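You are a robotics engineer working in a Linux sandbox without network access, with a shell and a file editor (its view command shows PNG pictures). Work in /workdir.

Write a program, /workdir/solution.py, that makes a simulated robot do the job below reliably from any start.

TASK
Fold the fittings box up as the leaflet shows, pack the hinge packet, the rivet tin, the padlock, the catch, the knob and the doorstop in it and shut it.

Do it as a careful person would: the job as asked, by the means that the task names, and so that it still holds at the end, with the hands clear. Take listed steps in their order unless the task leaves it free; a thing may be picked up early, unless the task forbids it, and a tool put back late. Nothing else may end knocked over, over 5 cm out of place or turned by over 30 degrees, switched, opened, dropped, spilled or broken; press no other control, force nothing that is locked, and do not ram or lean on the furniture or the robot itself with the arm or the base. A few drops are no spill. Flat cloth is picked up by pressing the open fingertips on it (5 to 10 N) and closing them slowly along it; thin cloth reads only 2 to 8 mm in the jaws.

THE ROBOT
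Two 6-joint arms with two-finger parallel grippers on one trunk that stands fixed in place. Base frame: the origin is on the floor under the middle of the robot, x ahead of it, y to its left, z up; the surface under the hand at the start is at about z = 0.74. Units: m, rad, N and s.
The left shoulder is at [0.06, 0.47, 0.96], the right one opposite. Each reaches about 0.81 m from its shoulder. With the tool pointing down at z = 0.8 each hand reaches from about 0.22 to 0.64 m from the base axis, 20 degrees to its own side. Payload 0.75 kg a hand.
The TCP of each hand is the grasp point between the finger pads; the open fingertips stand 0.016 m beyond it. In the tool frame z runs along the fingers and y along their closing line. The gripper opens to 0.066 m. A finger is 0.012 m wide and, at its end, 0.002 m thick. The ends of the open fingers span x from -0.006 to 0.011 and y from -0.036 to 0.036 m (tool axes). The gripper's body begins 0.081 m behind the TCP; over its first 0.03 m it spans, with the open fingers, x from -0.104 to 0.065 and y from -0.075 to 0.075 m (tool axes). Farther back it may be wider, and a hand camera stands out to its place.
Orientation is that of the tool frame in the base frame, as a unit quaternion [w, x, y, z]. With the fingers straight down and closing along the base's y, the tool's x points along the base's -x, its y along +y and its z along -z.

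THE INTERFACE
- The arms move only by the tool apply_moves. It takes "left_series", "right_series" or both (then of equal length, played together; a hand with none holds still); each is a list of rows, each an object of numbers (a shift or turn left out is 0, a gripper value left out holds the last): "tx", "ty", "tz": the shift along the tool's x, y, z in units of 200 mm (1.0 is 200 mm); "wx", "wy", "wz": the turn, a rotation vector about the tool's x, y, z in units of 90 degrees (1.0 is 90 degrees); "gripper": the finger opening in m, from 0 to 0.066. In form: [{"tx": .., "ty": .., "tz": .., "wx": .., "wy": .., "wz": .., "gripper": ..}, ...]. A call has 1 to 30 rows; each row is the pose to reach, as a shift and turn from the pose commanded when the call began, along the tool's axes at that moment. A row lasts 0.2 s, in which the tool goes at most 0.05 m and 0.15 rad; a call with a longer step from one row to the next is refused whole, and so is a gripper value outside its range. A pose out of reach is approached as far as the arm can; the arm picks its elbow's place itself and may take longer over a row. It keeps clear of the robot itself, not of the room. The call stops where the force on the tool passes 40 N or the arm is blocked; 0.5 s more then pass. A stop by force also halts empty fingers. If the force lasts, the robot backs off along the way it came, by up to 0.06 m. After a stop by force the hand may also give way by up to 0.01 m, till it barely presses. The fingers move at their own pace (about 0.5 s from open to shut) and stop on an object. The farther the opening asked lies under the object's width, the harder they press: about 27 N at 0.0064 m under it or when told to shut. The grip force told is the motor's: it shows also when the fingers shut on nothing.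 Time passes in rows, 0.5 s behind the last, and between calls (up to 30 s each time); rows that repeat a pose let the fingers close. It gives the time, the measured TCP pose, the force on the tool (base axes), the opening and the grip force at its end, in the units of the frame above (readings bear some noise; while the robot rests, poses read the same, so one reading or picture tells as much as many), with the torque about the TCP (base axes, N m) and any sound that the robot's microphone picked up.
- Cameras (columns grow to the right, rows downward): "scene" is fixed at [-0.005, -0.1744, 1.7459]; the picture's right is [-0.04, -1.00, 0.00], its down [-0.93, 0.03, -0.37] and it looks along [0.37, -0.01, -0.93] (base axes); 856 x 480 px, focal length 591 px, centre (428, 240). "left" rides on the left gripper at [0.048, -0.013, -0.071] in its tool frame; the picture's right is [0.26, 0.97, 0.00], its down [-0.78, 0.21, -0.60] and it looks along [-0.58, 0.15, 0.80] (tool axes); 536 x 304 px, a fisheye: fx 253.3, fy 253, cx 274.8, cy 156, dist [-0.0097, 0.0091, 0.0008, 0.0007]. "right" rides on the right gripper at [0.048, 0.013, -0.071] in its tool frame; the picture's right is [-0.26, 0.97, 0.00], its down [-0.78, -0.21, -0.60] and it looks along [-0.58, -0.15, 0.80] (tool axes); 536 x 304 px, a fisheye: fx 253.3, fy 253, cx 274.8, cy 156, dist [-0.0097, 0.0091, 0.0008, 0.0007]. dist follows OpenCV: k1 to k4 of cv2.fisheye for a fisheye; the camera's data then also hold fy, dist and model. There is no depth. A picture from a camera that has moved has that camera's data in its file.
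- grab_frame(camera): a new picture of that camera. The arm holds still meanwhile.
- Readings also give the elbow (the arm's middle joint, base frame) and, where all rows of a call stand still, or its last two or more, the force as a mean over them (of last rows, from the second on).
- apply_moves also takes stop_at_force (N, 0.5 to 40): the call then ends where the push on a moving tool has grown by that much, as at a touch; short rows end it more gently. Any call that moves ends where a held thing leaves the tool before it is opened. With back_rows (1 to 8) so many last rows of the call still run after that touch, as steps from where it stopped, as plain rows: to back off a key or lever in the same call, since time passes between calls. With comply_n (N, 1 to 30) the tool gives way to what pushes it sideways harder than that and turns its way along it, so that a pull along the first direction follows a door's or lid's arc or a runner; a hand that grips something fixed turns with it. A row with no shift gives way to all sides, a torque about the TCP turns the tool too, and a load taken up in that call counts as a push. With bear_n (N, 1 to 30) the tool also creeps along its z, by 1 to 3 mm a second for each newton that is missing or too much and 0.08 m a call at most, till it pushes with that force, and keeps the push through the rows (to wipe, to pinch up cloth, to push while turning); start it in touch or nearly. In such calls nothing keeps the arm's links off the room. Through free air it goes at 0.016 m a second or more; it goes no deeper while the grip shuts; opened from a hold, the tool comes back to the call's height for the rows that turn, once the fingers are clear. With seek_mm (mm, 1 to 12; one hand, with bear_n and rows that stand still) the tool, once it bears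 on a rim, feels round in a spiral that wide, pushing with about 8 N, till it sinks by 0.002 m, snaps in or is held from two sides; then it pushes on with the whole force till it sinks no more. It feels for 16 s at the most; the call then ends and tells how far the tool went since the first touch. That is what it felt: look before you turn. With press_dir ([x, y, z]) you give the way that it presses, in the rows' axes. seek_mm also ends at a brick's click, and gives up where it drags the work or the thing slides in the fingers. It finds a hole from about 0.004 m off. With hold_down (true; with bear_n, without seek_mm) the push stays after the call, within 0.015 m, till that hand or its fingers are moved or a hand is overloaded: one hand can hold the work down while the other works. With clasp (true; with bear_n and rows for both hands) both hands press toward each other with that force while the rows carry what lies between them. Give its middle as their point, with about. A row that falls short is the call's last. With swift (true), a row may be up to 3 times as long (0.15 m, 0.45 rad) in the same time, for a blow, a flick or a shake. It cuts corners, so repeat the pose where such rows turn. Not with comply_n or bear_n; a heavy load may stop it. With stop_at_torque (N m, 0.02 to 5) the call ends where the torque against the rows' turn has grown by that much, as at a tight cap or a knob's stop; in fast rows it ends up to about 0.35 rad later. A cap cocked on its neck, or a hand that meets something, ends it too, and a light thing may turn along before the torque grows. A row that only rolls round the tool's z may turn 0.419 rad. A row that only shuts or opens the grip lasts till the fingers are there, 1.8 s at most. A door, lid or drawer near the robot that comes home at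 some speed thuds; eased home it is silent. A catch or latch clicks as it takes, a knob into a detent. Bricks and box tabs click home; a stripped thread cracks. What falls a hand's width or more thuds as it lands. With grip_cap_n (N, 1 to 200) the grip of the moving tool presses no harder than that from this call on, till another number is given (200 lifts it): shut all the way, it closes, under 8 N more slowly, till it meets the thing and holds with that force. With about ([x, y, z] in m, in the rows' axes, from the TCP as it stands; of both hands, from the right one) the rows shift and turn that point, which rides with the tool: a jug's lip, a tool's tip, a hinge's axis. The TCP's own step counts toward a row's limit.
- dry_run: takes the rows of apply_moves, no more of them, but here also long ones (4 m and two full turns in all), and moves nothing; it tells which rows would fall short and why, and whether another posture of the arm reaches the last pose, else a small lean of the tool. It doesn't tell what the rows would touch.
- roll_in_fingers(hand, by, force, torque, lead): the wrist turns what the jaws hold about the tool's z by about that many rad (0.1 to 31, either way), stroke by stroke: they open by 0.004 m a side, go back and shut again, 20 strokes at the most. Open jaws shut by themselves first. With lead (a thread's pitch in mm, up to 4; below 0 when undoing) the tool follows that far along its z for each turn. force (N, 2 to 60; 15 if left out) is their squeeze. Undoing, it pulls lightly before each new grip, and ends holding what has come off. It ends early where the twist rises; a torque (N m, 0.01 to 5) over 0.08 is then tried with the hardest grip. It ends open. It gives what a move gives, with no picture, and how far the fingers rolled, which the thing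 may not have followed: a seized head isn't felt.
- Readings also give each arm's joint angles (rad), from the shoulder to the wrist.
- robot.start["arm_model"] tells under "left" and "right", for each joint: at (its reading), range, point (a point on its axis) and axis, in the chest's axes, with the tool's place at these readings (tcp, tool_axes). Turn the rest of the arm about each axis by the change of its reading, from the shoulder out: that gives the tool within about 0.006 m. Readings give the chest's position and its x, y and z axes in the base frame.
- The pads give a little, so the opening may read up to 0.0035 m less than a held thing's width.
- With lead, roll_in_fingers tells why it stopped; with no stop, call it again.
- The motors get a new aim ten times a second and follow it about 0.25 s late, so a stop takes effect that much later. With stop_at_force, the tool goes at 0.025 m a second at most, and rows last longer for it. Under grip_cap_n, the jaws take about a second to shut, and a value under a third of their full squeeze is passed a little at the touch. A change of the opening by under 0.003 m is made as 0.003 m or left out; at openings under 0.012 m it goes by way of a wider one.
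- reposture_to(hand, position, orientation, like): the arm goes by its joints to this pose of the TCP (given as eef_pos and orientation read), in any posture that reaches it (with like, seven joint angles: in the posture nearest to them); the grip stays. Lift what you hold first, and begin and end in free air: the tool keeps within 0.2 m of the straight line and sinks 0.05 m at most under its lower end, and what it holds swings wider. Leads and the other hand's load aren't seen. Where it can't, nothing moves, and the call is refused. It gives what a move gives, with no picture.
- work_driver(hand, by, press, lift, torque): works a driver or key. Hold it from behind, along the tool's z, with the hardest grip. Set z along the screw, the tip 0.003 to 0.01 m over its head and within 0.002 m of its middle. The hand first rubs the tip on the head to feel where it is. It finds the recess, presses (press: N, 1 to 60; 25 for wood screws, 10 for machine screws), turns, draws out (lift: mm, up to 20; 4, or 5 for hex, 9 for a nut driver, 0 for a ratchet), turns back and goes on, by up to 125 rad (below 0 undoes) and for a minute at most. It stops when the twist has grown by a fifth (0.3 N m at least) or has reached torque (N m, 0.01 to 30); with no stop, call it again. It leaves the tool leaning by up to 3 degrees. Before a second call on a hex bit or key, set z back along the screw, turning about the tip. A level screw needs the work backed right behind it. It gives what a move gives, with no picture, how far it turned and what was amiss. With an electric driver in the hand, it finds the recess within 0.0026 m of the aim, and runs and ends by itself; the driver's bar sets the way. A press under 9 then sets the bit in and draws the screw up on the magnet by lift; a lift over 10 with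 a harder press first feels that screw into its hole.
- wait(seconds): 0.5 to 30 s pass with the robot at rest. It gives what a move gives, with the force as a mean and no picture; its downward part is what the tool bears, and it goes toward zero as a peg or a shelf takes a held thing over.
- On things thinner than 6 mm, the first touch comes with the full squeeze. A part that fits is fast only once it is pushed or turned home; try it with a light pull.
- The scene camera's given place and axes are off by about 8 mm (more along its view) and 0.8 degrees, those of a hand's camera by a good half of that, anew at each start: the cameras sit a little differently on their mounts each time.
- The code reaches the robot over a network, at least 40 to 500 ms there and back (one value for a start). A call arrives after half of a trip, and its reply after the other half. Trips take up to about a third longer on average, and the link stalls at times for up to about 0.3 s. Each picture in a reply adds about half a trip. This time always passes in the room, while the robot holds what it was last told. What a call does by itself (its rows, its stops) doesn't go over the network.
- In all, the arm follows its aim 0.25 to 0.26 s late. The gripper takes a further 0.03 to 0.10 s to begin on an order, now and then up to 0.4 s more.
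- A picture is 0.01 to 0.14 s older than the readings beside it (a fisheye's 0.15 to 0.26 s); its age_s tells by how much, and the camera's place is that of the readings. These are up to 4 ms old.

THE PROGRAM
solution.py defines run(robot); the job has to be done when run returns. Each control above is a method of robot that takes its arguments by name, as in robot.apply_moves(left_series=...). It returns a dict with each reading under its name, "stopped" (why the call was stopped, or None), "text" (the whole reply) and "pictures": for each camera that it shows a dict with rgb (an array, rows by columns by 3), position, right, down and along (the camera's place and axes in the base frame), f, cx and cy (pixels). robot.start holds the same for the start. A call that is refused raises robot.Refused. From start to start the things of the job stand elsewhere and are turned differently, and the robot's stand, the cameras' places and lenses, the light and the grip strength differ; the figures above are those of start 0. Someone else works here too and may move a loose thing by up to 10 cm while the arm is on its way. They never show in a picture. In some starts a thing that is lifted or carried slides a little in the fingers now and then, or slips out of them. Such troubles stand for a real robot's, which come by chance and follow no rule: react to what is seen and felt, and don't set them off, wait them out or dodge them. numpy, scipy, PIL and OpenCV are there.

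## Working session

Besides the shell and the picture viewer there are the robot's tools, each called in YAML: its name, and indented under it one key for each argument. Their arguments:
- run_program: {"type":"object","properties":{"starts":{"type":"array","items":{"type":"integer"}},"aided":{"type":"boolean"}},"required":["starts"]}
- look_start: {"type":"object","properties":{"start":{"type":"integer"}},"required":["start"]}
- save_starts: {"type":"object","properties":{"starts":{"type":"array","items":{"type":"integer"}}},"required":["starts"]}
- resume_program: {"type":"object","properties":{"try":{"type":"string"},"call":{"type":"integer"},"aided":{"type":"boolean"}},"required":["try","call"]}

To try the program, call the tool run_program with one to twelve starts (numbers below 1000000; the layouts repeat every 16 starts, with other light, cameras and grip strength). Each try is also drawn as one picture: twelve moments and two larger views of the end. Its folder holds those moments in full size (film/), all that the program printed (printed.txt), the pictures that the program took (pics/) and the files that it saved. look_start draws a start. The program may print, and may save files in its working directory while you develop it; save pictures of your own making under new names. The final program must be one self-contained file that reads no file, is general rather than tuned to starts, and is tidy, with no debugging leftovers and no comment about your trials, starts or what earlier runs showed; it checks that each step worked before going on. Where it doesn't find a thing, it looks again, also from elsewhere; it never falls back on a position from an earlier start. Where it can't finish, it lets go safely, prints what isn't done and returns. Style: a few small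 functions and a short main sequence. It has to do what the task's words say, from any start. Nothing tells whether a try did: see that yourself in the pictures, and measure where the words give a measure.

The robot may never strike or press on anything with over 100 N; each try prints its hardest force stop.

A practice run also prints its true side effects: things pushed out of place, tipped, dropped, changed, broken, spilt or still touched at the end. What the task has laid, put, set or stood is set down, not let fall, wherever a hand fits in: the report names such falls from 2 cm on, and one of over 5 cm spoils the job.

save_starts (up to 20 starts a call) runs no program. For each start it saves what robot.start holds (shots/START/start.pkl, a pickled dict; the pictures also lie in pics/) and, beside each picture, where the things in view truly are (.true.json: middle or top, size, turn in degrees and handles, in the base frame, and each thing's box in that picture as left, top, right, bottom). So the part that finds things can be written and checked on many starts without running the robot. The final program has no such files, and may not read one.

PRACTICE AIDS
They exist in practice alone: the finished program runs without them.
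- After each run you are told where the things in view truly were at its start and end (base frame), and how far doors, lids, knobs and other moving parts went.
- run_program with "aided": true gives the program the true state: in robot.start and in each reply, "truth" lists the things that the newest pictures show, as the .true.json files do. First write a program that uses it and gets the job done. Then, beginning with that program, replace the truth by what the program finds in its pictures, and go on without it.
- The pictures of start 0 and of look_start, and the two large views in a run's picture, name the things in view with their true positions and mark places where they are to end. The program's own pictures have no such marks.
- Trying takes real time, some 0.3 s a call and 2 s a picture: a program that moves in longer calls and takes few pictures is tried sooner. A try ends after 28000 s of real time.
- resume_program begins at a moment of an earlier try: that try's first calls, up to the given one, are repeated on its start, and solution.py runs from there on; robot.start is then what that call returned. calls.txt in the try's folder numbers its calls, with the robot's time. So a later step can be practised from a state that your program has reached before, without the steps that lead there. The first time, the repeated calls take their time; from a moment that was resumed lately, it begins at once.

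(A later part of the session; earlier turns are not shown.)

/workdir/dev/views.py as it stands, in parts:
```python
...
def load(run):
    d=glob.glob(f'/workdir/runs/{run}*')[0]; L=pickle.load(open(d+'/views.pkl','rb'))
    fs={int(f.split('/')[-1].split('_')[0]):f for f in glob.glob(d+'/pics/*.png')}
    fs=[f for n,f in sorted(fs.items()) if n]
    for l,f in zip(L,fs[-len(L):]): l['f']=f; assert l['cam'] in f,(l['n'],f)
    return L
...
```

```bash
cd /workdir && cat dev/job.py
```

```text
from ctl import *
from vis import *
Z=A(0,0,1); OPEN=0.066
OTHER={'left':'right','right':'left'}
def see(b,*cams):
    for c in cams: b.pic(c)
    t=b.truth['fittings box']; c=np.array(t['centre']); c[2]=0.74; b.frame=c,Rz(t['yaw']-180)
    b.ang={n:b.truth[k]['now'] for n,k in TRUE.items() if k in b.truth}
def st(b,tag,*names):
    t=b.truth['fittings box']; c,B=b.frame
    print(f"{tag!s:9s} t{b.last['time_s']:.0f} box {t['centre'][0]*1000:.0f},{t['centre'][1]*1000:.0f},{t['centre'][2]*1000-741:.0f},{t['yaw']:.0f}/{t['tilt']}",' '.join(f"{n}={b.truth[TRUE[n]]['now']:.0f}" for n in names if TRUE[n] in b.truth),
          *[f"{h[0]}{np.round(1000*B.T@(a.tip-c)).astype(int)} e{np.round(1000*B.T@(a.tip-a.aim[0])).astype(int)} F{np.round(B.T@a.F).astype(int)}" for h,a in b.arm.items()])
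def G(b,p,R,w=OPEN,side=0,F=(0,0,0)):
    """goal in the box frame (mm)"""
    B=b.frame[1]; R=B@R
    return (b.P(*p)-R@A(-0.0045*np.clip(R[2,0]*8,-1,1),side*w/2,0),R,w,B@np.array(F,float))
def raised(g,z): return (g[0]+Z*z,g[1],g[2])
def rise(b,*hands,z=0.84):
    b.move({h:[(A(*b.arm[h].aim[0][:2],max(z,b.arm[h].aim[0][2])),b.arm[h].aim[1])] for h in hands})
def above(a,g,z):
    while z>g[0][2]:
        p=A(*g[0][:2],z)
        if a.kin.ik(p-g[1]@TIP,g[1])[1]<1e-4: return p
        z-=0.01
    return g[0]
def over(b,z=0.84,**goals):
    for h,g in goals.items():
        a=b.arm[h]; o=balls(b.arm[OTHER[h]],b.arm[OTHER[h]].q); end=(above(a,g,z),g[1],g[2]); start=(above(a,a.aim,z),a.aim[1]); best=[]
        for out in(0,0.05,0.1,0.15,0.2):
            d=A(0,out*(1 if h=='left' else -1),0); way=[start]+([(start[0]+d,start[1]),(end[0]+d,end[1])] if out else [])+[end]
            Q=[a.kin.ik(w[0]-w[1]@TIP,w[1])[0] for w in way]
            c=min(gap(balls(a,p+(q-p)*t),o) for p,q in zip(Q,Q[1:]) for t in np.linspace(0,1,9))
            best.append((min(c,0.02)-out/100,way))
        way=max(best,key=lambda t:t[0])[1]; a.bias=np.zeros(6)
        if a.aim[0][2]<z-0.005: b.move({h:way[:1]})
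        for w in way[1:]: b.movej({h:w})
def park(b,*hands): over(b,**{h:PARK[h]+(OPEN,) for h in hands})
def hold(b,h,p,R,N=17,w=OPEN,z=3,fv=0):
    g=G(b,(*p,z),R,w); over(b,**{h:g}); b.move({h:[raised(g,0.006)]}); b.settle([h],tol=0.003,n=2)
    g=G(b,(*p,z),R,w,F=(0,fv,-N)); b.move({h:[g[:3],g]},step=0.003); return g
def drag(b,h,p,R,x,y,yaw=180,N=10,g=None):
    g=g or hold(b,h,p,R,N); see(b,h); a=b.arm[h]; c,B=b.frame; T=Rz(yaw-180)@B.T; tip=A(x,y,0.74)+T@(a.tip-c); tip[2]=a.aim[0][2]; R=T@a.R; d=tip-a.tip
    f=0.37*(N+4)*d/np.linalg.norm(d); b.frame=A(x,y,0.74),Rz(yaw-180)
    b.move({h:[(a.aim[0],a.aim[1],g[2],g[3]+f),(tip,R,g[2],g[3]+f)]},step=0.012,turn=0.05)
    for i in range(3):
        e=(tip-a.tip)*A(1,1,0)
        if np.linalg.norm(e)<0.003: break
        b.move({h:[(a.aim[0]+e,R,g[2],g[3]+f)]})
    st(b,'dragged'); b.move({h:[(tip,R,g[2],g[3]),(tip,R),(tip+Z*0.02,R)]})
def spring(L,th,r): return 1.08*L*np.radians(max(min(th,21),0.45*th))/r
def ramp(x,a,b): return float(np.clip((x-a)/(b-a),0,1))
class Hinge:
    def __init__(s,name,p,e,r,L,az,lean=30):
        s.name=name; s.p=A(*p,1.5); s.e=A(*e,0); s.r=r; s.L=L; s.R0=tool(az,lean); s.side=np.sign(s.R0[:,1]@s.e)
    def R(s,phi): return rv(np.cross(Z,s.e)*np.radians(phi))@s.R0
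    def axes(s,th):
        c,n=np.cos(np.radians(th)),np.sin(np.radians(th)); return s.e*c+Z*n,Z*c-s.e*n
    def at(s,b,th,dr=0,f=0,t=0,d=0,n=1.5):
        phi=7+18*ramp(th,50,100); rad,nor=s.axes(th); p=s.p+rad*(s.r+dr)-nor*n-d*s.axes(max(th,94-phi))[0]; p[2]=max(p[2],0)
        return G(b,p,s.R(phi),OPEN-0.036*ramp(th,95,135),s.side,nor*t-rad*f)
def pry(b,H,h,g,f=10,top=40):
    o=OTHER[h]; B=b.frame[1]
    def counter(f): return g[:3]+(g[3]+B@H.e*0.5*f,)
    th=b.ang[H.name]; a=H.at(b,0,dr=5); over(b,**{h:a}); b.move({h:[raised(a,0.003)]}); b.settle([h]); see(b,h)
    b.move({h:[H.at(b,0,dr=4,t=-3,n=3)]},step=0.002)
    b.move({h:[H.at(b,0,f=f,t=-2)],o:[counter(f)]},step=0.002); st(b,'in',H.name)
    T=(top/2,top); b.move({h:[H.at(b,th,f=f,t=spring(H.L,th,H.r)+f/5,n=1) for th in T],o:[counter(f*np.cos(np.radians(th))) for th in T]},step=0.03,hold=5); st(b,'pried',H.name)
    b.move({h:[H.at(b,top),H.at(b,top,dr=15)],o:[g]}); see(b,h); st(b,'set',H.name)
def bend(b,H,h,end,dwell=6,d=14,show=()):
    th=b.ang[H.name]; b.move({h:[H.at(b,max(th,30),dr=15),H.at(b,th,dr=6,d=d)]},step=0.015); b.settle([h],tol=0.002)
    T=np.linspace(th,end,int((end-th)/10)+2)
    b.move({h:[H.at(b,t,f=150/H.r*ramp(t,80,40),t=spring(H.L,t,H.r-d),d=d) for t in T]},step=0.015); st(b,'bent',H.name,*show); b.settle([h],tol=0.002); b.wait(dwell); st(b,'bent',H.name,*show)
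    b.arm[h].bias=np.zeros(6); b.move({h:[H.at(b,t,d=d) for t in np.linspace(end,0.6*end-15,8)]}); rise(b,h,z=0.79+H.r/1000); see(b,h); st(b,'rest',H.name,*show)
def crease(b,H,h,g,end,f=10,**kw):
    for i in range(4):
        if b.ang[H.name]<9: pry(b,H,h,g,f)
    bend(b,H,h,end,**kw)
def roll_over(b):
    H=Hinge('front',(0,74.1),(0,1),105.9,195,0,10); names=('front','top','inner','near_fear','far_fear')
    def at(f,rho,r=38,shut=False,back=0):
        top=min(rho,90); p,n=on(b,'inner',0,131.9+r,-1.5-back,front=f,top=top,inner=rho-top); phi=20*ramp(rho,160,110); p[2]=max(p[2],20)
        w=(77+33/np.tan(np.radians(f))-p[1])/np.cos(np.radians(phi))/1000 if shut else OPEN
        return G(b,p,H.R(phi),min(w,OPEN),-H.side,n*2)
    f,rho=b.ang['front'],b.ang['top']+b.ang['inner']
    g=at(f,rho,40,back=20); b.movej({'left':raised(g,0.05)}); b.move({'left':[g]})
    b.move({'left':[at(f+(70-f)*t,rho+(85-rho)*t,40) for t in np.linspace(0,1,5)]},step=0.015); st(b,85,*names)
    b.move({'left':[at(72,100),at(75,112)]},step=0.01); st(b,112,*names)
    b.move({'left':[at(75,112,shut=True),at(82,112,shut=True),at(90,112,shut=True)]},step=0.005); st(b,112,*names)
    b.move({'left':[at(90,t,shut=True) for t in(120,135,150)]},step=0.01); b.pic('right'); st(b,150,*names)
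    b.move({'left':[G(b,(0,76,10),H.R(0),0.034,H.side)]},step=0.005); st(b,'low',*names)
    b.move({'left':[G(b,(0,76,10),H.R(0),w,H.side) for w in(0.030,0.026,0.022,0.018,0.014,0.010)]+[G(b,(0,71,10),H.R(0),0)]},hold=5); st(b,'shut',*names); print(b.L.width)
    b.move({'left':[G(b,(0,71,10),H.R(0),0.016)]},hold=2); b.move({'left':[G(b,(0,71,26),H.R(0),0.016)]},step=0.006)
    b.move({'left':[G(b,(0,71,26),H.R(0),0)]},hold=5); st(b,'shut',*names); print(b.L.width)
    b.move({'left':[G(b,(0,71,26),H.R(0),0)]},hold=3,grip_cap_n=8)
    b.move({'left':[G(b,(0,71,16),H.R(0),0,F=(0,0,-8))]},hold=2,step=0.002); st(b,'slid',*names)
    b.move({'left':[G(b,(0,71,16),H.R(0),0)]},hold=4,grip_cap_n=200); st(b,'held',*names)
def carry(b,x,y,yaw=180):
    a=b.L; c,B=b.frame; T=Rz(yaw-180)@B.T; tip=A(x,y,0.74)+T@(a.aim[0]-c); R=T@a.aim[1]
    b.move({'left':[(a.aim[0]+Z*0.004,a.aim[1]),(tip+Z*0.004,R)]},step=0.012,turn=0.05); b.settle(['left']); b.move({'left':[(tip,R)]}); see(b,'left'); st(b,'carried',*ROLL[:3])
def let_go(b,h):
    b.move({h:[b.arm[h].aim+(0.03,)]},hold=2); rise(b,h)
def on(b,panel,u,v,z,**ang):
    R,t=frames({**b.ang,**ang}); k=NAMES.index(panel); return R[k]@A(u,v,z)+t[k]*1000+Z*1.5,R[k][:,2]
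def ear_goal(b,name,e,w=0.012,f=0,up=0,gap=1.5):
    su=1 if name.startswith('far') else -1; sv=1 if 'fear' in name else -1; k=NAMES.index(name)
    p,n=on(b,name,su*(96.4+22+up),sv*(70.7+49),-gap,**{name:e}); E=frames({**b.ang,name:e})[0][k]
    z=-su*E[:,0]
    if su>0: out=A(0.7,-0.7*sv,0); z=z+0.22*(out@E[:,1])*E[:,1]+0.18*max(out@n,0)*n; z/=np.linalg.norm(z)
    x=sv*E[:,1]; x=x-z*(x@z); x/=np.linalg.norm(x)
    return b.P(*(p+n*w*500)),b.frame[1]@np.c_[x,np.cross(z,x),z],w,b.frame[1]@n*f
def ear(b,name,h,end=138):
    at=lambda *a,**k:ear_goal(b,name,*a,**k)
    e=b.ang[name]; over(b,**{h:at(e,0.03,up=60,gap=15)}); b.move({h:[at(e,0.03,up=40,gap=15)]}); b.settle([h],tol=0.002); see(b,h)
    b.move({h:[at(e,0.03,gap=15),at(e,0.012,gap=5)]})
    b.move({h:[at(t,f=spring(60,t,48)) for t in np.linspace(e,end,19)]},step=0.015,turn=0.14)
    b.settle([h],tol=0.002); b.wait(6); st(b,'ear',name,name.split('_')[0])
    b.move({h:[at(t) for t in np.linspace(end,0.6*end,6)]+[at(0.6*end,0.024,gap=12)]},turn=0.14); rise(b,h); see(b,h); st(b,'rest',name,name.split('_')[0])
SIDES=[Hinge('far',(96.4,15),(1,0),51.4,141,-90,30),Hinge('near',(-96.4,15),(-1,0),51.4,141,-90,12)]
WINGS=[Hinge('far_wing',(92.3,-205),(1,0),43.2,126,90,30),Hinge('near_wing',(-92.3,-205),(-1,0),43.2,126,90,12)]
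FRONT=Hinge('front',(0,74.1),(0,1),105.9,195,0,8)
FLAP=Hinge('flap',(0,-263.3),(0,-1),42.8,175,0,8)
BACK=Hinge('back',(0,-74.1),(0,-1),190.7,193,0,8)
HR=tool(90,45); HL=tool(-90,45)
ROLL=('front','top','inner','near','far','near_fear','far_fear')
def prefold(b,low=20,tilt=-35):
    H=Hinge('front',(0,74.1),(0,1),105.9,195,0,10)
    def at(f,phi,w,r=48,n=2):
        p,_=on(b,'front',0,74.1+r,n,front=f); return G(b,p,H.R(phi),w,-H.side)
    f=b.ang['front']
    b.movej({'left':at(f,90-f,0.03,r=125,n=15)}); b.move({'left':[at(f,90-f,0.03,n=15),at(f,90-f,0.008,n=4)]}); st(b,'caged',*ROLL)
    for t in((0.2,0.4),(0.6,0.8),(0.9,1)):
        b.move({'left':[at(f+(low-f)*x,90-f+(tilt-90+f)*x,0.008) for x in t]}); b.pic('right'); st(b,'turn',*ROLL)
    b.settle(['left'],tol=0.002); b.wait(6); st(b,'dwell',*ROLL); b.arm['left'].bias=np.zeros(6)
    b.move({'left':[at(30,-10,0.008),at(40,0,0.008),at(40,0,0.03,n=10)]}); rise(b,'left',z=0.86); see(b,'left','right'); st(b,'rest',*ROLL)

LID=('back','lid','flap','near_wing','far_wing','near_bear','far_bear','near','far')
def lid_goal(b,back,lid=0,s=118,off=0,f=0,lean=45):
    R=tool(90,lean); c,n=on(b,'lid',0,-264.8,-1.5,back=back,lid=lid); p,_=on(b,'lid',0,-125-s,-1.5-off,back=back,lid=lid)
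    if back<45: p=c+R[:,2]*(140-s)+R[:,0]*(5+off); p[2]=max(p[2],8); return b.P(*p),b.frame[1]@R,0.04,b.frame[1]@n*f
    x=R[:,0]*np.clip((R[:,0]@n)*8,-1,1)*4.5
    return b.P(*(p-x)),b.frame[1]@R,0.04,b.frame[1]@n*f
def raise_lid(b,end=92):
    th=b.ang['back']+0.73*b.ang['lid']; g=lid_goal(b,th,s=160); over(b,right=g); b.move({'right':[g]}); b.settle(['right'],tol=0.002); see(b,'right')
    b.move({'right':[lid_goal(b,th)]},step=0.008); st(b,'under',*LID)
    for T in(np.linspace(th,40,4),(50,60,70),(80,end)):
        b.move({'right':[lid_goal(b,t,f=0.7) for t in T]},step=0.02); b.pic('left'); st(b,T[-1],*LID)
def lift_lid(b,top=55):
    H=Hinge('flap',(0,-263.3),(0,-1),42.8,175,0,8)
    def at(back,lid,flap,w,r=22):
        p,_=on(b,'flap',0,-263.3-r,0,back=back,lid=lid,flap=flap); return G(b,p,H.R(90-back-lid-flap),w)
    fl=b.ang['flap']; over(b,right=at(0,0,fl,0.035,60)); b.move({'right':[at(0,0,fl,0.035,55)]}); b.settle(['right'],tol=0.002); see(b,'right')
    b.move({'right':[at(0,0,fl,0.035)]}); b.move({'right':[at(0,0,fl,0)]},hold=3); st(b,'pinched',*LID[:3]); print(b.R.width)
    b.move({'right':[at(top*t,12*min(1,3*t),fl+(50-fl)*t,0) for t in np.linspace(0,1,7)]},step=0.02); st(b,'lifted',*LID[:3]); b.wait(4)
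    b.move({'right':[at(25,5,60,0)]}); b.move({'right':[at(25,5,60,0.035)]},hold=2); b.move({'right':[at(25,5,60,0.035,70)]}); see(b,'right'); st(b,'rest',*LID)
SPOTS={'hinge packet':(-52,-22),'knob':(-52,39),'padlock':(-2,-30),'doorstop':(-2,30),'rivet tin':(50,-35),'catch':(50,22)}
def reach(h,tip,R):
    k=Kin(h); q,e=k.ik(tip-R@TIP,R); w=np.linalg.norm(tip-R@TIP-R[:,2]*HAND-k.S)
    return min((0.604-w)*1000-10,(1.221-q[1]-0.05)*300,(q[4]-0.25)*300,(3.05-abs(q[5])-0.1)*300,(2.9-abs(q[3]))*300)
def pack(b,name):
    h='left' if b.truth[name]['centre'][1]>0 else 'right'; a=b.arm[h]; sg=1 if h=='left' else -1
    for i in range(3):
        t=b.truth[name]; c=np.array(t['centre']); c[2]=0.74; W=t['size'][1]; opts=[]
        azs=[t['yaw']+k*180 for k in(-1,0,1)] if t['size'][0]>W+0.003 else range(-120,121,15)
        for az in azs:
            for lean in(0,5,10,15,20,25,30,35,40):
                R=tool(az,lean); T=b.frame[1]@Rz(-90*sg-az); tip=c+Z*0.006-R[:,0]*0.0045+R[:,2]*A(1,1,0)*0.006; goal=b.P(*SPOTS[name],3)+T@(tip-c)
                m=min(reach(h,tip,R),reach(h,tip+Z*0.06,R),reach(h,goal,T@R),reach(h,goal+Z*0.1,T@R))
                opts.append((min(m,15)-lean*0.2-abs(az)*0.01,az,lean,tip,R,goal,T@R))
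        m,az,lean,tip,R,goal,Rg=max(opts,key=lambda o:o[0]); w=min(OPEN,W+0.024); print(name,np.round(c,3),t['yaw'],t['size'],'az',az,'lean',lean,round(m))
        if i==0: over(b,z=0.96 if h=='right' else 0.84,**{h:(tip+Z*0.04,R,w)})
        b.move({h:[(tip+Z*0.035,R,w)]}); b.settle([h],tol=0.002); b.pic(h)
        if np.linalg.norm((np.array(b.truth[name]['centre'])-c)[:2])<0.002: break
    b.move({h:[(tip,R,w)]}); b.move({h:[(tip,R,0)]},hold=4); print(name,'width',a.width,np.round(1000*(a.tip-tip)))
    b.move({h:[(tip+Z*0.05,R,0)]},carry=True); b.pic(h); R=Rg
    over(b,z=0.96 if h=='right' else 0.84,**{h:(goal,R,0)}); b.move({h:[(goal+Z*0.04,R,0)]}); b.settle([h],tol=0.002); b.pic(h)
    b.move({h:[(goal+Z*0.008,R,0),(goal-Z*0.001,R,0)]},step=0.008); b.move({h:[(goal-Z*0.001,R,a.width+0.009)]},hold=3); rise(b,h); see(b,h)
    t=b.truth[name]; print(name,np.round(1000*b.frame[1].T@(np.array(t['centre'])-b.frame[0])),t['yaw'],t['tilt']); st(b,'packed',*LID[:3])
def flap_goal(b,lid,flap,r=33,off=0,f=0):
    R=tool(-90,45); p,n=on(b,'flap',0,-263.3-r,-1.5-off,back=90,lid=lid,flap=flap); x=R[:,0]*np.clip((R[:,0]@n)*8,-1,1)*4.5
    return b.P(*(p-x)),b.frame[1]@R,0.04,b.frame[1]@n*f
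def shut(b):
    g=hold(b,'left',(0,69),HL,w=0.04,z=55,fv=-3); see(b,'left')
    th=b.ang['back']+0.73*b.ang['lid']; a=lid_goal(b,th,s=160); over(b,z=0.96,right=a); b.move({'right':[a]}); b.settle(['right'],tol=0.002); see(b,'right')
    b.move({'right':[lid_goal(b,th)]},step=0.008); b.move({'right':[lid_goal(b,t,f=0.7) for t in(40,50,60,70,80,90)]},step=0.02); b.pic('left'); st(b,90,*LID)
    for T in((10,20,30),(40,),(50,)):
        b.move({'right':[lid_goal(b,90,t,f=1.5) for t in T]},step=0.015); b.pic('left'); st(b,T[-1],*LID)
    return g
def tuck(b,g):
    b.move({'left':[g[:3],G(b,(0,130,90),HL,0.04),G(b,(0,120,125),HL,0.04)]}); b.move({'right':[lid_goal(b,90,62,f=1.5)]},step=0.015); b.settle(['right'],tol=0.002); see(b,'left'); st(b,62,*LID)
    fl=b.ang['flap']; b.move({'left':[flap_goal(b,62,fl,off=12)]}); b.settle(['left'],tol=0.002); see(b,'left'); st(b,'at',*LID[:3])
    for T in((fl,fl+10,fl+20),(max(fl+20,95),),(105,115)):
        b.move({'left':[flap_goal(b,62,t,f=3) for t in T]},step=0.008); b.pic('left'); st(b,T[-1],*LID[:3])
    b.move({'left':[flap_goal(b,71,109,f=3)],'right':[lid_goal(b,90,71,f=2)]},step=0.006); b.pic('left'); st(b,71,*LID[:3])
    b.move({'right':[lid_goal(b,90,78,f=3)]},step=0.006); b.pic('left'); st(b,78,*LID[:3])
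    b.move({'left':[G(b,(0,110,80),HL,0.04)]},step=0.01); b.pic('left'); st(b,'left',*LID[:3])
    b.move({'right':[lid_goal(b,90,90,f=4),lid_goal(b,90,90,f=12)]},step=0.006); b.pic('left'); st(b,'home',*LID); b.wait(6)
    b.move({'right':[lid_goal(b,90,90,off=40)]},step=0.01); b.pic('left'); st(b,'free',*LID); b.wait(10); b.pic('left'); st(b,'free',*LID)
def flat(b,H,h,end=172,dwell=1,d=14,N=6):
    th=b.ang[H.name]; b.move({h:[H.at(b,max(th,30),dr=15),H.at(b,th,dr=6,d=d)]},step=0.015); b.settle([h],tol=0.002)
    T=np.linspace(th,end,int((end-th)/10)+2)
    b.move({h:[H.at(b,t,f=150/H.r*ramp(t,80,40),t=spring(H.L,t,H.r-d)*(1-0.4*ramp(t,90,150))+N*ramp(t,150,172),d=d) for t in T]},step=0.015); st(b,'bent',H.name)
    if dwell: b.wait(dwell); st(b,'bent',H.name)
    b.arm[h].bias=np.zeros(6); b.move({h:[H.at(b,t,d=d) for t in np.linspace(end,0.6*end-15,8)]}); rise(b,h,z=0.79+H.r/1000); see(b,h); st(b,'rest',H.name)
def tuck(b,g):
    b.move({'left':[g[:3],G(b,(0,125,100),HL,0.04),G(b,(0,115,125),HL,0.04)]}); b.settle(['right'],tol=0.002); see(b,'left'); st(b,62,*LID)
    fl=b.ang['flap']; lid=b.ang['lid']; b.move({'left':[flap_goal(b,lid,fl,off=12)]}); b.settle(['left'],tol=0.002); see(b,'left'); st(b,'at',*LID[:3])
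    for T in((fl,fl+10,fl+20),(90,),(100,110)):
        b.move({'left':[flap_goal(b,lid,t,f=3) for t in T]},step=0.008); b.pic('left'); st(b,T[-1],*LID[:3])
    b.move({'left':[flap_goal(b,71,106,f=3)],'right':[lid_goal(b,90,72,f=2)]},step=0.006); b.pic('left'); st(b,71,*LID[:3])
    b.move({'right':[lid_goal(b,90,77,f=3)]},step=0.006); b.pic('left'); st(b,78,*LID[:3])
    b.move({'left':[G(b,(0,110,80),HL,0.04)]},step=0.01); b.pic('left'); st(b,'left',*LID[:3])
    b.move({'right':[lid_goal(b,90,90,f=4),lid_goal(b,90,90,f=12)]},step=0.006); b.pic('left'); st(b,'home',*LID); b.wait(6)
    b.move({'right':[lid_goal(b,90,90,off=60)]},step=0.01); b.pic('left'); st(b,'free',*LID); b.wait(10); b.pic('left'); st(b,'free',*LID)
def tuck(b,g):
    b.move({'left':[g[:3],G(b,(0,125,100),HL,0.04),G(b,(0,115,135),HL,0.04)]}); b.settle(['right'],tol=0.002); see(b,'left'); st(b,62,*LID)
    fl=b.ang['flap']; lid=b.ang['lid']; r=27; b.move({'left':[flap_goal(b,lid,fl,r,off=12)]}); b.settle(['left'],tol=0.002); see(b,'left'); st(b,'at',*LID[:3])
    b.move({'left':[flap_goal(b,lid+2,fl+3,r,f=1)]},step=0.005)
    b.move({'right':[lid_goal(b,90,lid,off=15),G(b,(0,-100,70),HR),G(b,(0,-95,39),HR)]}); see(b,'right','left'); st(b,'away',*LID[:3])
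    b.move({'right':[G(b,(0,-75.6-6.4,39),HR,F=(0,2,0))]},step=0.005); b.settle(['right'],tol=0.002); see(b,'right','left'); st(b,'stop',*LID[:3])
    for T in((fl+10,fl+20),(90,),(100,107)):
        b.move({'left':[flap_goal(b,64,t,r,f=2+5*ramp(t,60,100)) for t in T],'right':[G(b,(0,-75.6-6.4,39),HR,F=(0,2+4*ramp(t,60,100),0)) for t in T]},step=0.008); b.pic('left'); st(b,T[-1],*LID[:3])
    b.move({'left':[flap_goal(b,70,107,r,f=7),flap_goal(b,76,104,r,f=7)]},step=0.006); b.pic('left'); st(b,76,*LID[:3])
    b.move({'left':[G(b,(0,75,62),HL,0.04),G(b,(0,130,100),HL,0.04)],'right':[G(b,(0,-75.6-6.4,39),HR)]},step=0.01); b.wait(2); b.pic('left'); st(b,'left',*LID[:3])
    b.move({'left':[G(b,(0,90,120),HL,0.04),G(b,(0,45,100),HL,0.04)]}); b.move({'left':[G(b,(0,52,54),HL,0.04,F=(0,0,-4)),G(b,(0,52,54),HL,0.04,F=(0,0,-12))]},step=0.008); b.pic('left'); st(b,'home',*LID); b.wait(6)
    b.move({'left':[G(b,(0,52,60),HL,0.04),G(b,(0,130,120),HL,0.04)],'right':[G(b,(0,-130,60),HR)]},step=0.01); b.pic('left'); st(b,'free',*LID); b.wait(10); b.pic('left'); b.pic('right'); st(b,'free',*LID)
def flap_goal(b,lid,flap,r=26,off=0,f=0,down=0,w=0.031):
    p,n=on(b,'flap',0,-263.3-r,-1.5-off,back=90,lid=lid,flap=flap)
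    return G(b,p,FRONT.R(45),w,FRONT.side,n*f-Z*down)
def tuck(b,g):
    b.move({'left':[g[:3],G(b,(0,125,100),HL,0.04)]}); b.settle(['right'],tol=0.002); see(b,'left'); st(b,62,*LID)
    fl=b.ang['flap']; lid=b.ang['lid']; b.movej({'left':flap_goal(b,lid,fl,r=60,off=30)}); b.move({'left':[flap_goal(b,lid,fl,off=12)]}); b.settle(['left'],tol=0.002); see(b,'left'); st(b,'at',*LID[:3])
    b.move({'left':[flap_goal(b,lid+2,fl+3,f=1)]},step=0.005)
    b.move({'right':[lid_goal(b,90,lid,off=15),G(b,(0,-100,70),HR),G(b,(0,-95,39),HR)]}); see(b,'right','left'); st(b,'away',*LID[:3])
    b.move({'right':[G(b,(0,-75.6-6.4,39),HR,F=(0,2,0))]},step=0.005); b.settle(['right'],tol=0.002); see(b,'right','left'); st(b,'stop',*LID[:3])
    for T in((fl+10,fl+20),(90,),(100,118)):
        b.move({'left':[flap_goal(b,64,t,f=1+3*ramp(t,60,100)) for t in T]},step=0.008); b.pic('left'); st(b,T[-1],*LID[:3])
    for l,t in((70,118),(78,116)):
        b.move({'left':[flap_goal(b,l,t,f=4,down=1.5)]},step=0.006); b.pic('left'); st(b,l,*LID[:3])
    b.move({'left':[G(b,(0,75,60),FRONT.R(45),0.031,FRONT.side)]},step=0.005); b.pic('left'); st(b,'out',*LID[:3])
    b.move({'left':[G(b,(0,120,110),FRONT.R(45),0.031)],'right':[G(b,(0,-75.6-6.4,39),HR)]},step=0.01); b.wait(2); b.pic('left'); st(b,'left',*LID[:3])
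    R=FRONT.R(20); b.move({'left':[G(b,(0,45,110),R,0)]}); b.move({'left':[G(b,(0,52,54),R,0,F=(0,0,-4)),G(b,(0,52,54),R,0,F=(0,0,-12))]},step=0.008); b.pic('left'); st(b,'home',*LID); b.wait(6)
    b.move({'left':[G(b,(0,52,90),R,0),G(b,(0,130,120),R,0.04)],'right':[G(b,(0,-130,60),HR)]},step=0.01); b.pic('left'); st(b,'free',*LID); b.wait(10); b.pic('left'); b.pic('right'); st(b,'free',*LID)
```

```bash
cd /workdir && ls start0/pics shots | head -40; ls tmp; cat dev/views.py dev/lib.py; cat shots/0/pics/000_scene.true.json 2>/dev/null | python3 -c "import json,sys; d=json.load(sys.stdin); [print(json.dumps(x)[:400]) for x in (d if isinstance(d,list) else [d])]" | head -40
```

```text
shots:
0
1
10
11
12
13
14
15
2
3
4
5
6
7
8
9

start0/pics:
000_left.json
000_left.png
000_right.json
000_right.png
000_scene.json
000_scene.png
a.png
an1.py
an10.pkl
an2.py
b.png
fit1.py
fit2.py
geo.py
m0.png
m1.png
m2.png
m3.png
r.txt
r2.py
rect.py
s0.png
s1.png
t.py
t1.py
tri.py
from lib import *
def load(run):
    d=glob.glob(f'/workdir/runs/{run}*')[0]; L=pickle.load(open(d+'/views.pkl','rb'))
    fs={int(f.split('/')[-1].split('_')[0]):f for f in glob.glob(d+'/pics/*.png')}
    fs=[f for n,f in sorted(fs.items()) if n]
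    for l,f in zip(L,fs[-len(L):]): l['f']=f; assert l['cam'] in f,(l['n'],f)
    return L
def getview(l):
    v=View(loadpic(l['f'])); v.position,v.axes=l['position'],l['axes']; v.free=np.unpackbits(l['free'])[:v.free.size].reshape(v.free.shape); return v
def tbox(l):
    T=l['truth']; t=T['fittings box']
    return Box(t['centre'][0]*1000,t['centre'][1]*1000,t['yaw']%360-180,{k:T[n]['now'] for k,n in TRUE.items() if n in T})
def tplace(l,k):
    t=l['truth'].get(k)
    if not t: return None
    c=np.array(t['centre'])*1000; c[2]=BENCH
    if k=='padlock': c=c-12*yawed(t['yaw'])[:,0]
    return vec(*c,t['yaw'])
if __name__=='__main__':
    L=load(sys.argv[1]); sel=sys.argv[2] if len(sys.argv)>2 else ':'
    L=eval(f'L[{sel}]') if ':' in sel else [l for l in L if l['n'] in eval(f'[{sel}]')]
    T=[]
    for l in L:
        v=getview(l); im=overlay(v,Box(*l['box'][0],l['box'][1]) if len(sys.argv)<5 else None,mask=False)
        if l['cam']=='scene': im=im[60:364,160:696].copy()
        T.append(label(im,f"{l['n']} {l['cam']} {l['caller']}"))
    sheet(T,int(sys.argv[3]) if len(sys.argv)>3 else 3)
import glob,json,pickle,sys,time
def dbg(*a,**k): LAST.update(k)
LAST={}
exec(''.join(open(f).read() for f in sorted(glob.glob('/workdir/src/[a-z]_*.py'))))
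np.set_printoptions(suppress=True,linewidth=200,precision=2)
TRUE={'front':'front wall','top':'wall top','inner':'inner wall','back':'back wall','lid':'lid','flap':'lid flap','far side':'left side','near side':'right side','far front ear':'left front ear','near front ear':'right front ear','far back ear':'left back ear','near back ear':'right back ear','far wing':'left lid wing','near wing':'right lid wing'}
def loadpic(f):
    d=json.load(open(f[:-3]+'json')); d['rgb']=cv2.imread(f)[...,::-1].copy(); return d
def overlay(view,box,err=np.zeros(6),k=1,mask=True):
    im=np.clip(255*(view.rgb[...,::-1]/255)**0.8,0,255).astype(np.uint8)
    if mask: im[view.free==0,0]=140
    im=cv2.resize(im,None,fx=k,fy=k,interpolation=cv2.INTER_CUBIC)
    if box is not None:
        ids,pl,out=box.edges(view.position+err[:3]); px=view.pixels(box.carry(BORDER_PANEL[ids],pl),err)
        for p,o in zip(px,out):
            if abs(p).max()<2000: cv2.circle(im,tuple(((p+0.5)*k-0.5).round().astype(int).tolist()),1 if k>1 else 0,(0,0,255) if o else (0,255,0),-1)
    return cv2.rotate(im,cv2.ROTATE_180) if view.fisheye is not None else im
def sheet(T,cols,f='/workdir/tmp/a.png'):
    h=max(t.shape[0] for t in T); w=max(t.shape[1] for t in T); T=[cv2.copyMakeBorder(t,0,h-t.shape[0],0,w-t.shape[1],0) for t in T]
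    while len(T)%cols: T.append(T[0]*0)
    cv2.imwrite(f,np.vstack([np.hstack(T[i:i+cols]) for i in range(0,len(T),cols)]))
def label(im,s): cv2.putText(im,s,(5,16),0,0.5,(0,255,255),1); return im
{"time_s": 0.0, "things": [{"name": "fittings box", "centre": [0.391, -0.166, 0.741], "size": [0.193, 0.148, 0.003], "yaw": 159.0, "tilt": 0, "foot_top_z": [0.74, 0.743], "box": [358, 179, 469, 296]}, {"name": "hinge packet", "centre": [0.306, -0.532, 0.75], "size": [0.079, 0.025, 0.02], "yaw": 62.0, "tilt": 0, "foot_top_z": [0.74, 0.76], "box": [594, 257, 643, 291]}, {"name": "fittings box inside
```

View /workdir/start0/pics/000_scene.png

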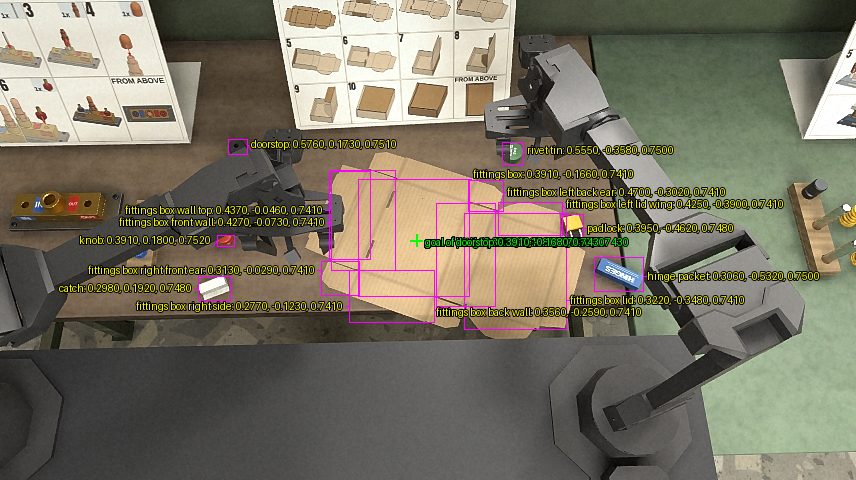

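```bash
cd /workdir && ls runs | head -80 | tr '\n' ' '; ls runs/001*/pics | head -20; python3 - <<'E'
import cv2,glob,numpy as np
T=[]
for s in (8,14):
    im=cv2.imread(f'shots/{s}/pics/000_scene.png'); T.append(cv2.resize(im[:220,200:640],None,fx=2,fy=2,interpolation=cv2.INTER_CUBIC))
cv2.imwrite('tmp/a.png',np.vstack(T))
E
```

```text
002_start15 003_start15 004_start15 005_start5 006_start5 007_start5 008_start5 009_start3 010_start12 010_start25 010_start3 011_start3 012_start3 013_start3 014_start3 015_start3 016_start3 017_start3 018_start3 019_start3 020_start3 021_start3 022_start3 023_start3 024_start3 025_start3 026_start3 027_start3 028_start3 029_start3 030_start3 031_start3 032_start3 033_start3 034_start3 035_start3 036_start3 037_start3 038_start3 039_start3 040_start3 041_start3 042_start3 043_start3 044_start3 045_start3 046_start3 047_start3 048_start3 049_start3 050_start3 051_start3 052_start3 053_start3 054_start3 055_start3 056_start3 057_start3 058_start3 059_start0 059_start7 060_start1 060_start10 060_start2 060_start4 060_start6 060_start8 060_start9 ls: cannot access 'runs/001*/pics': No such file or directory
```

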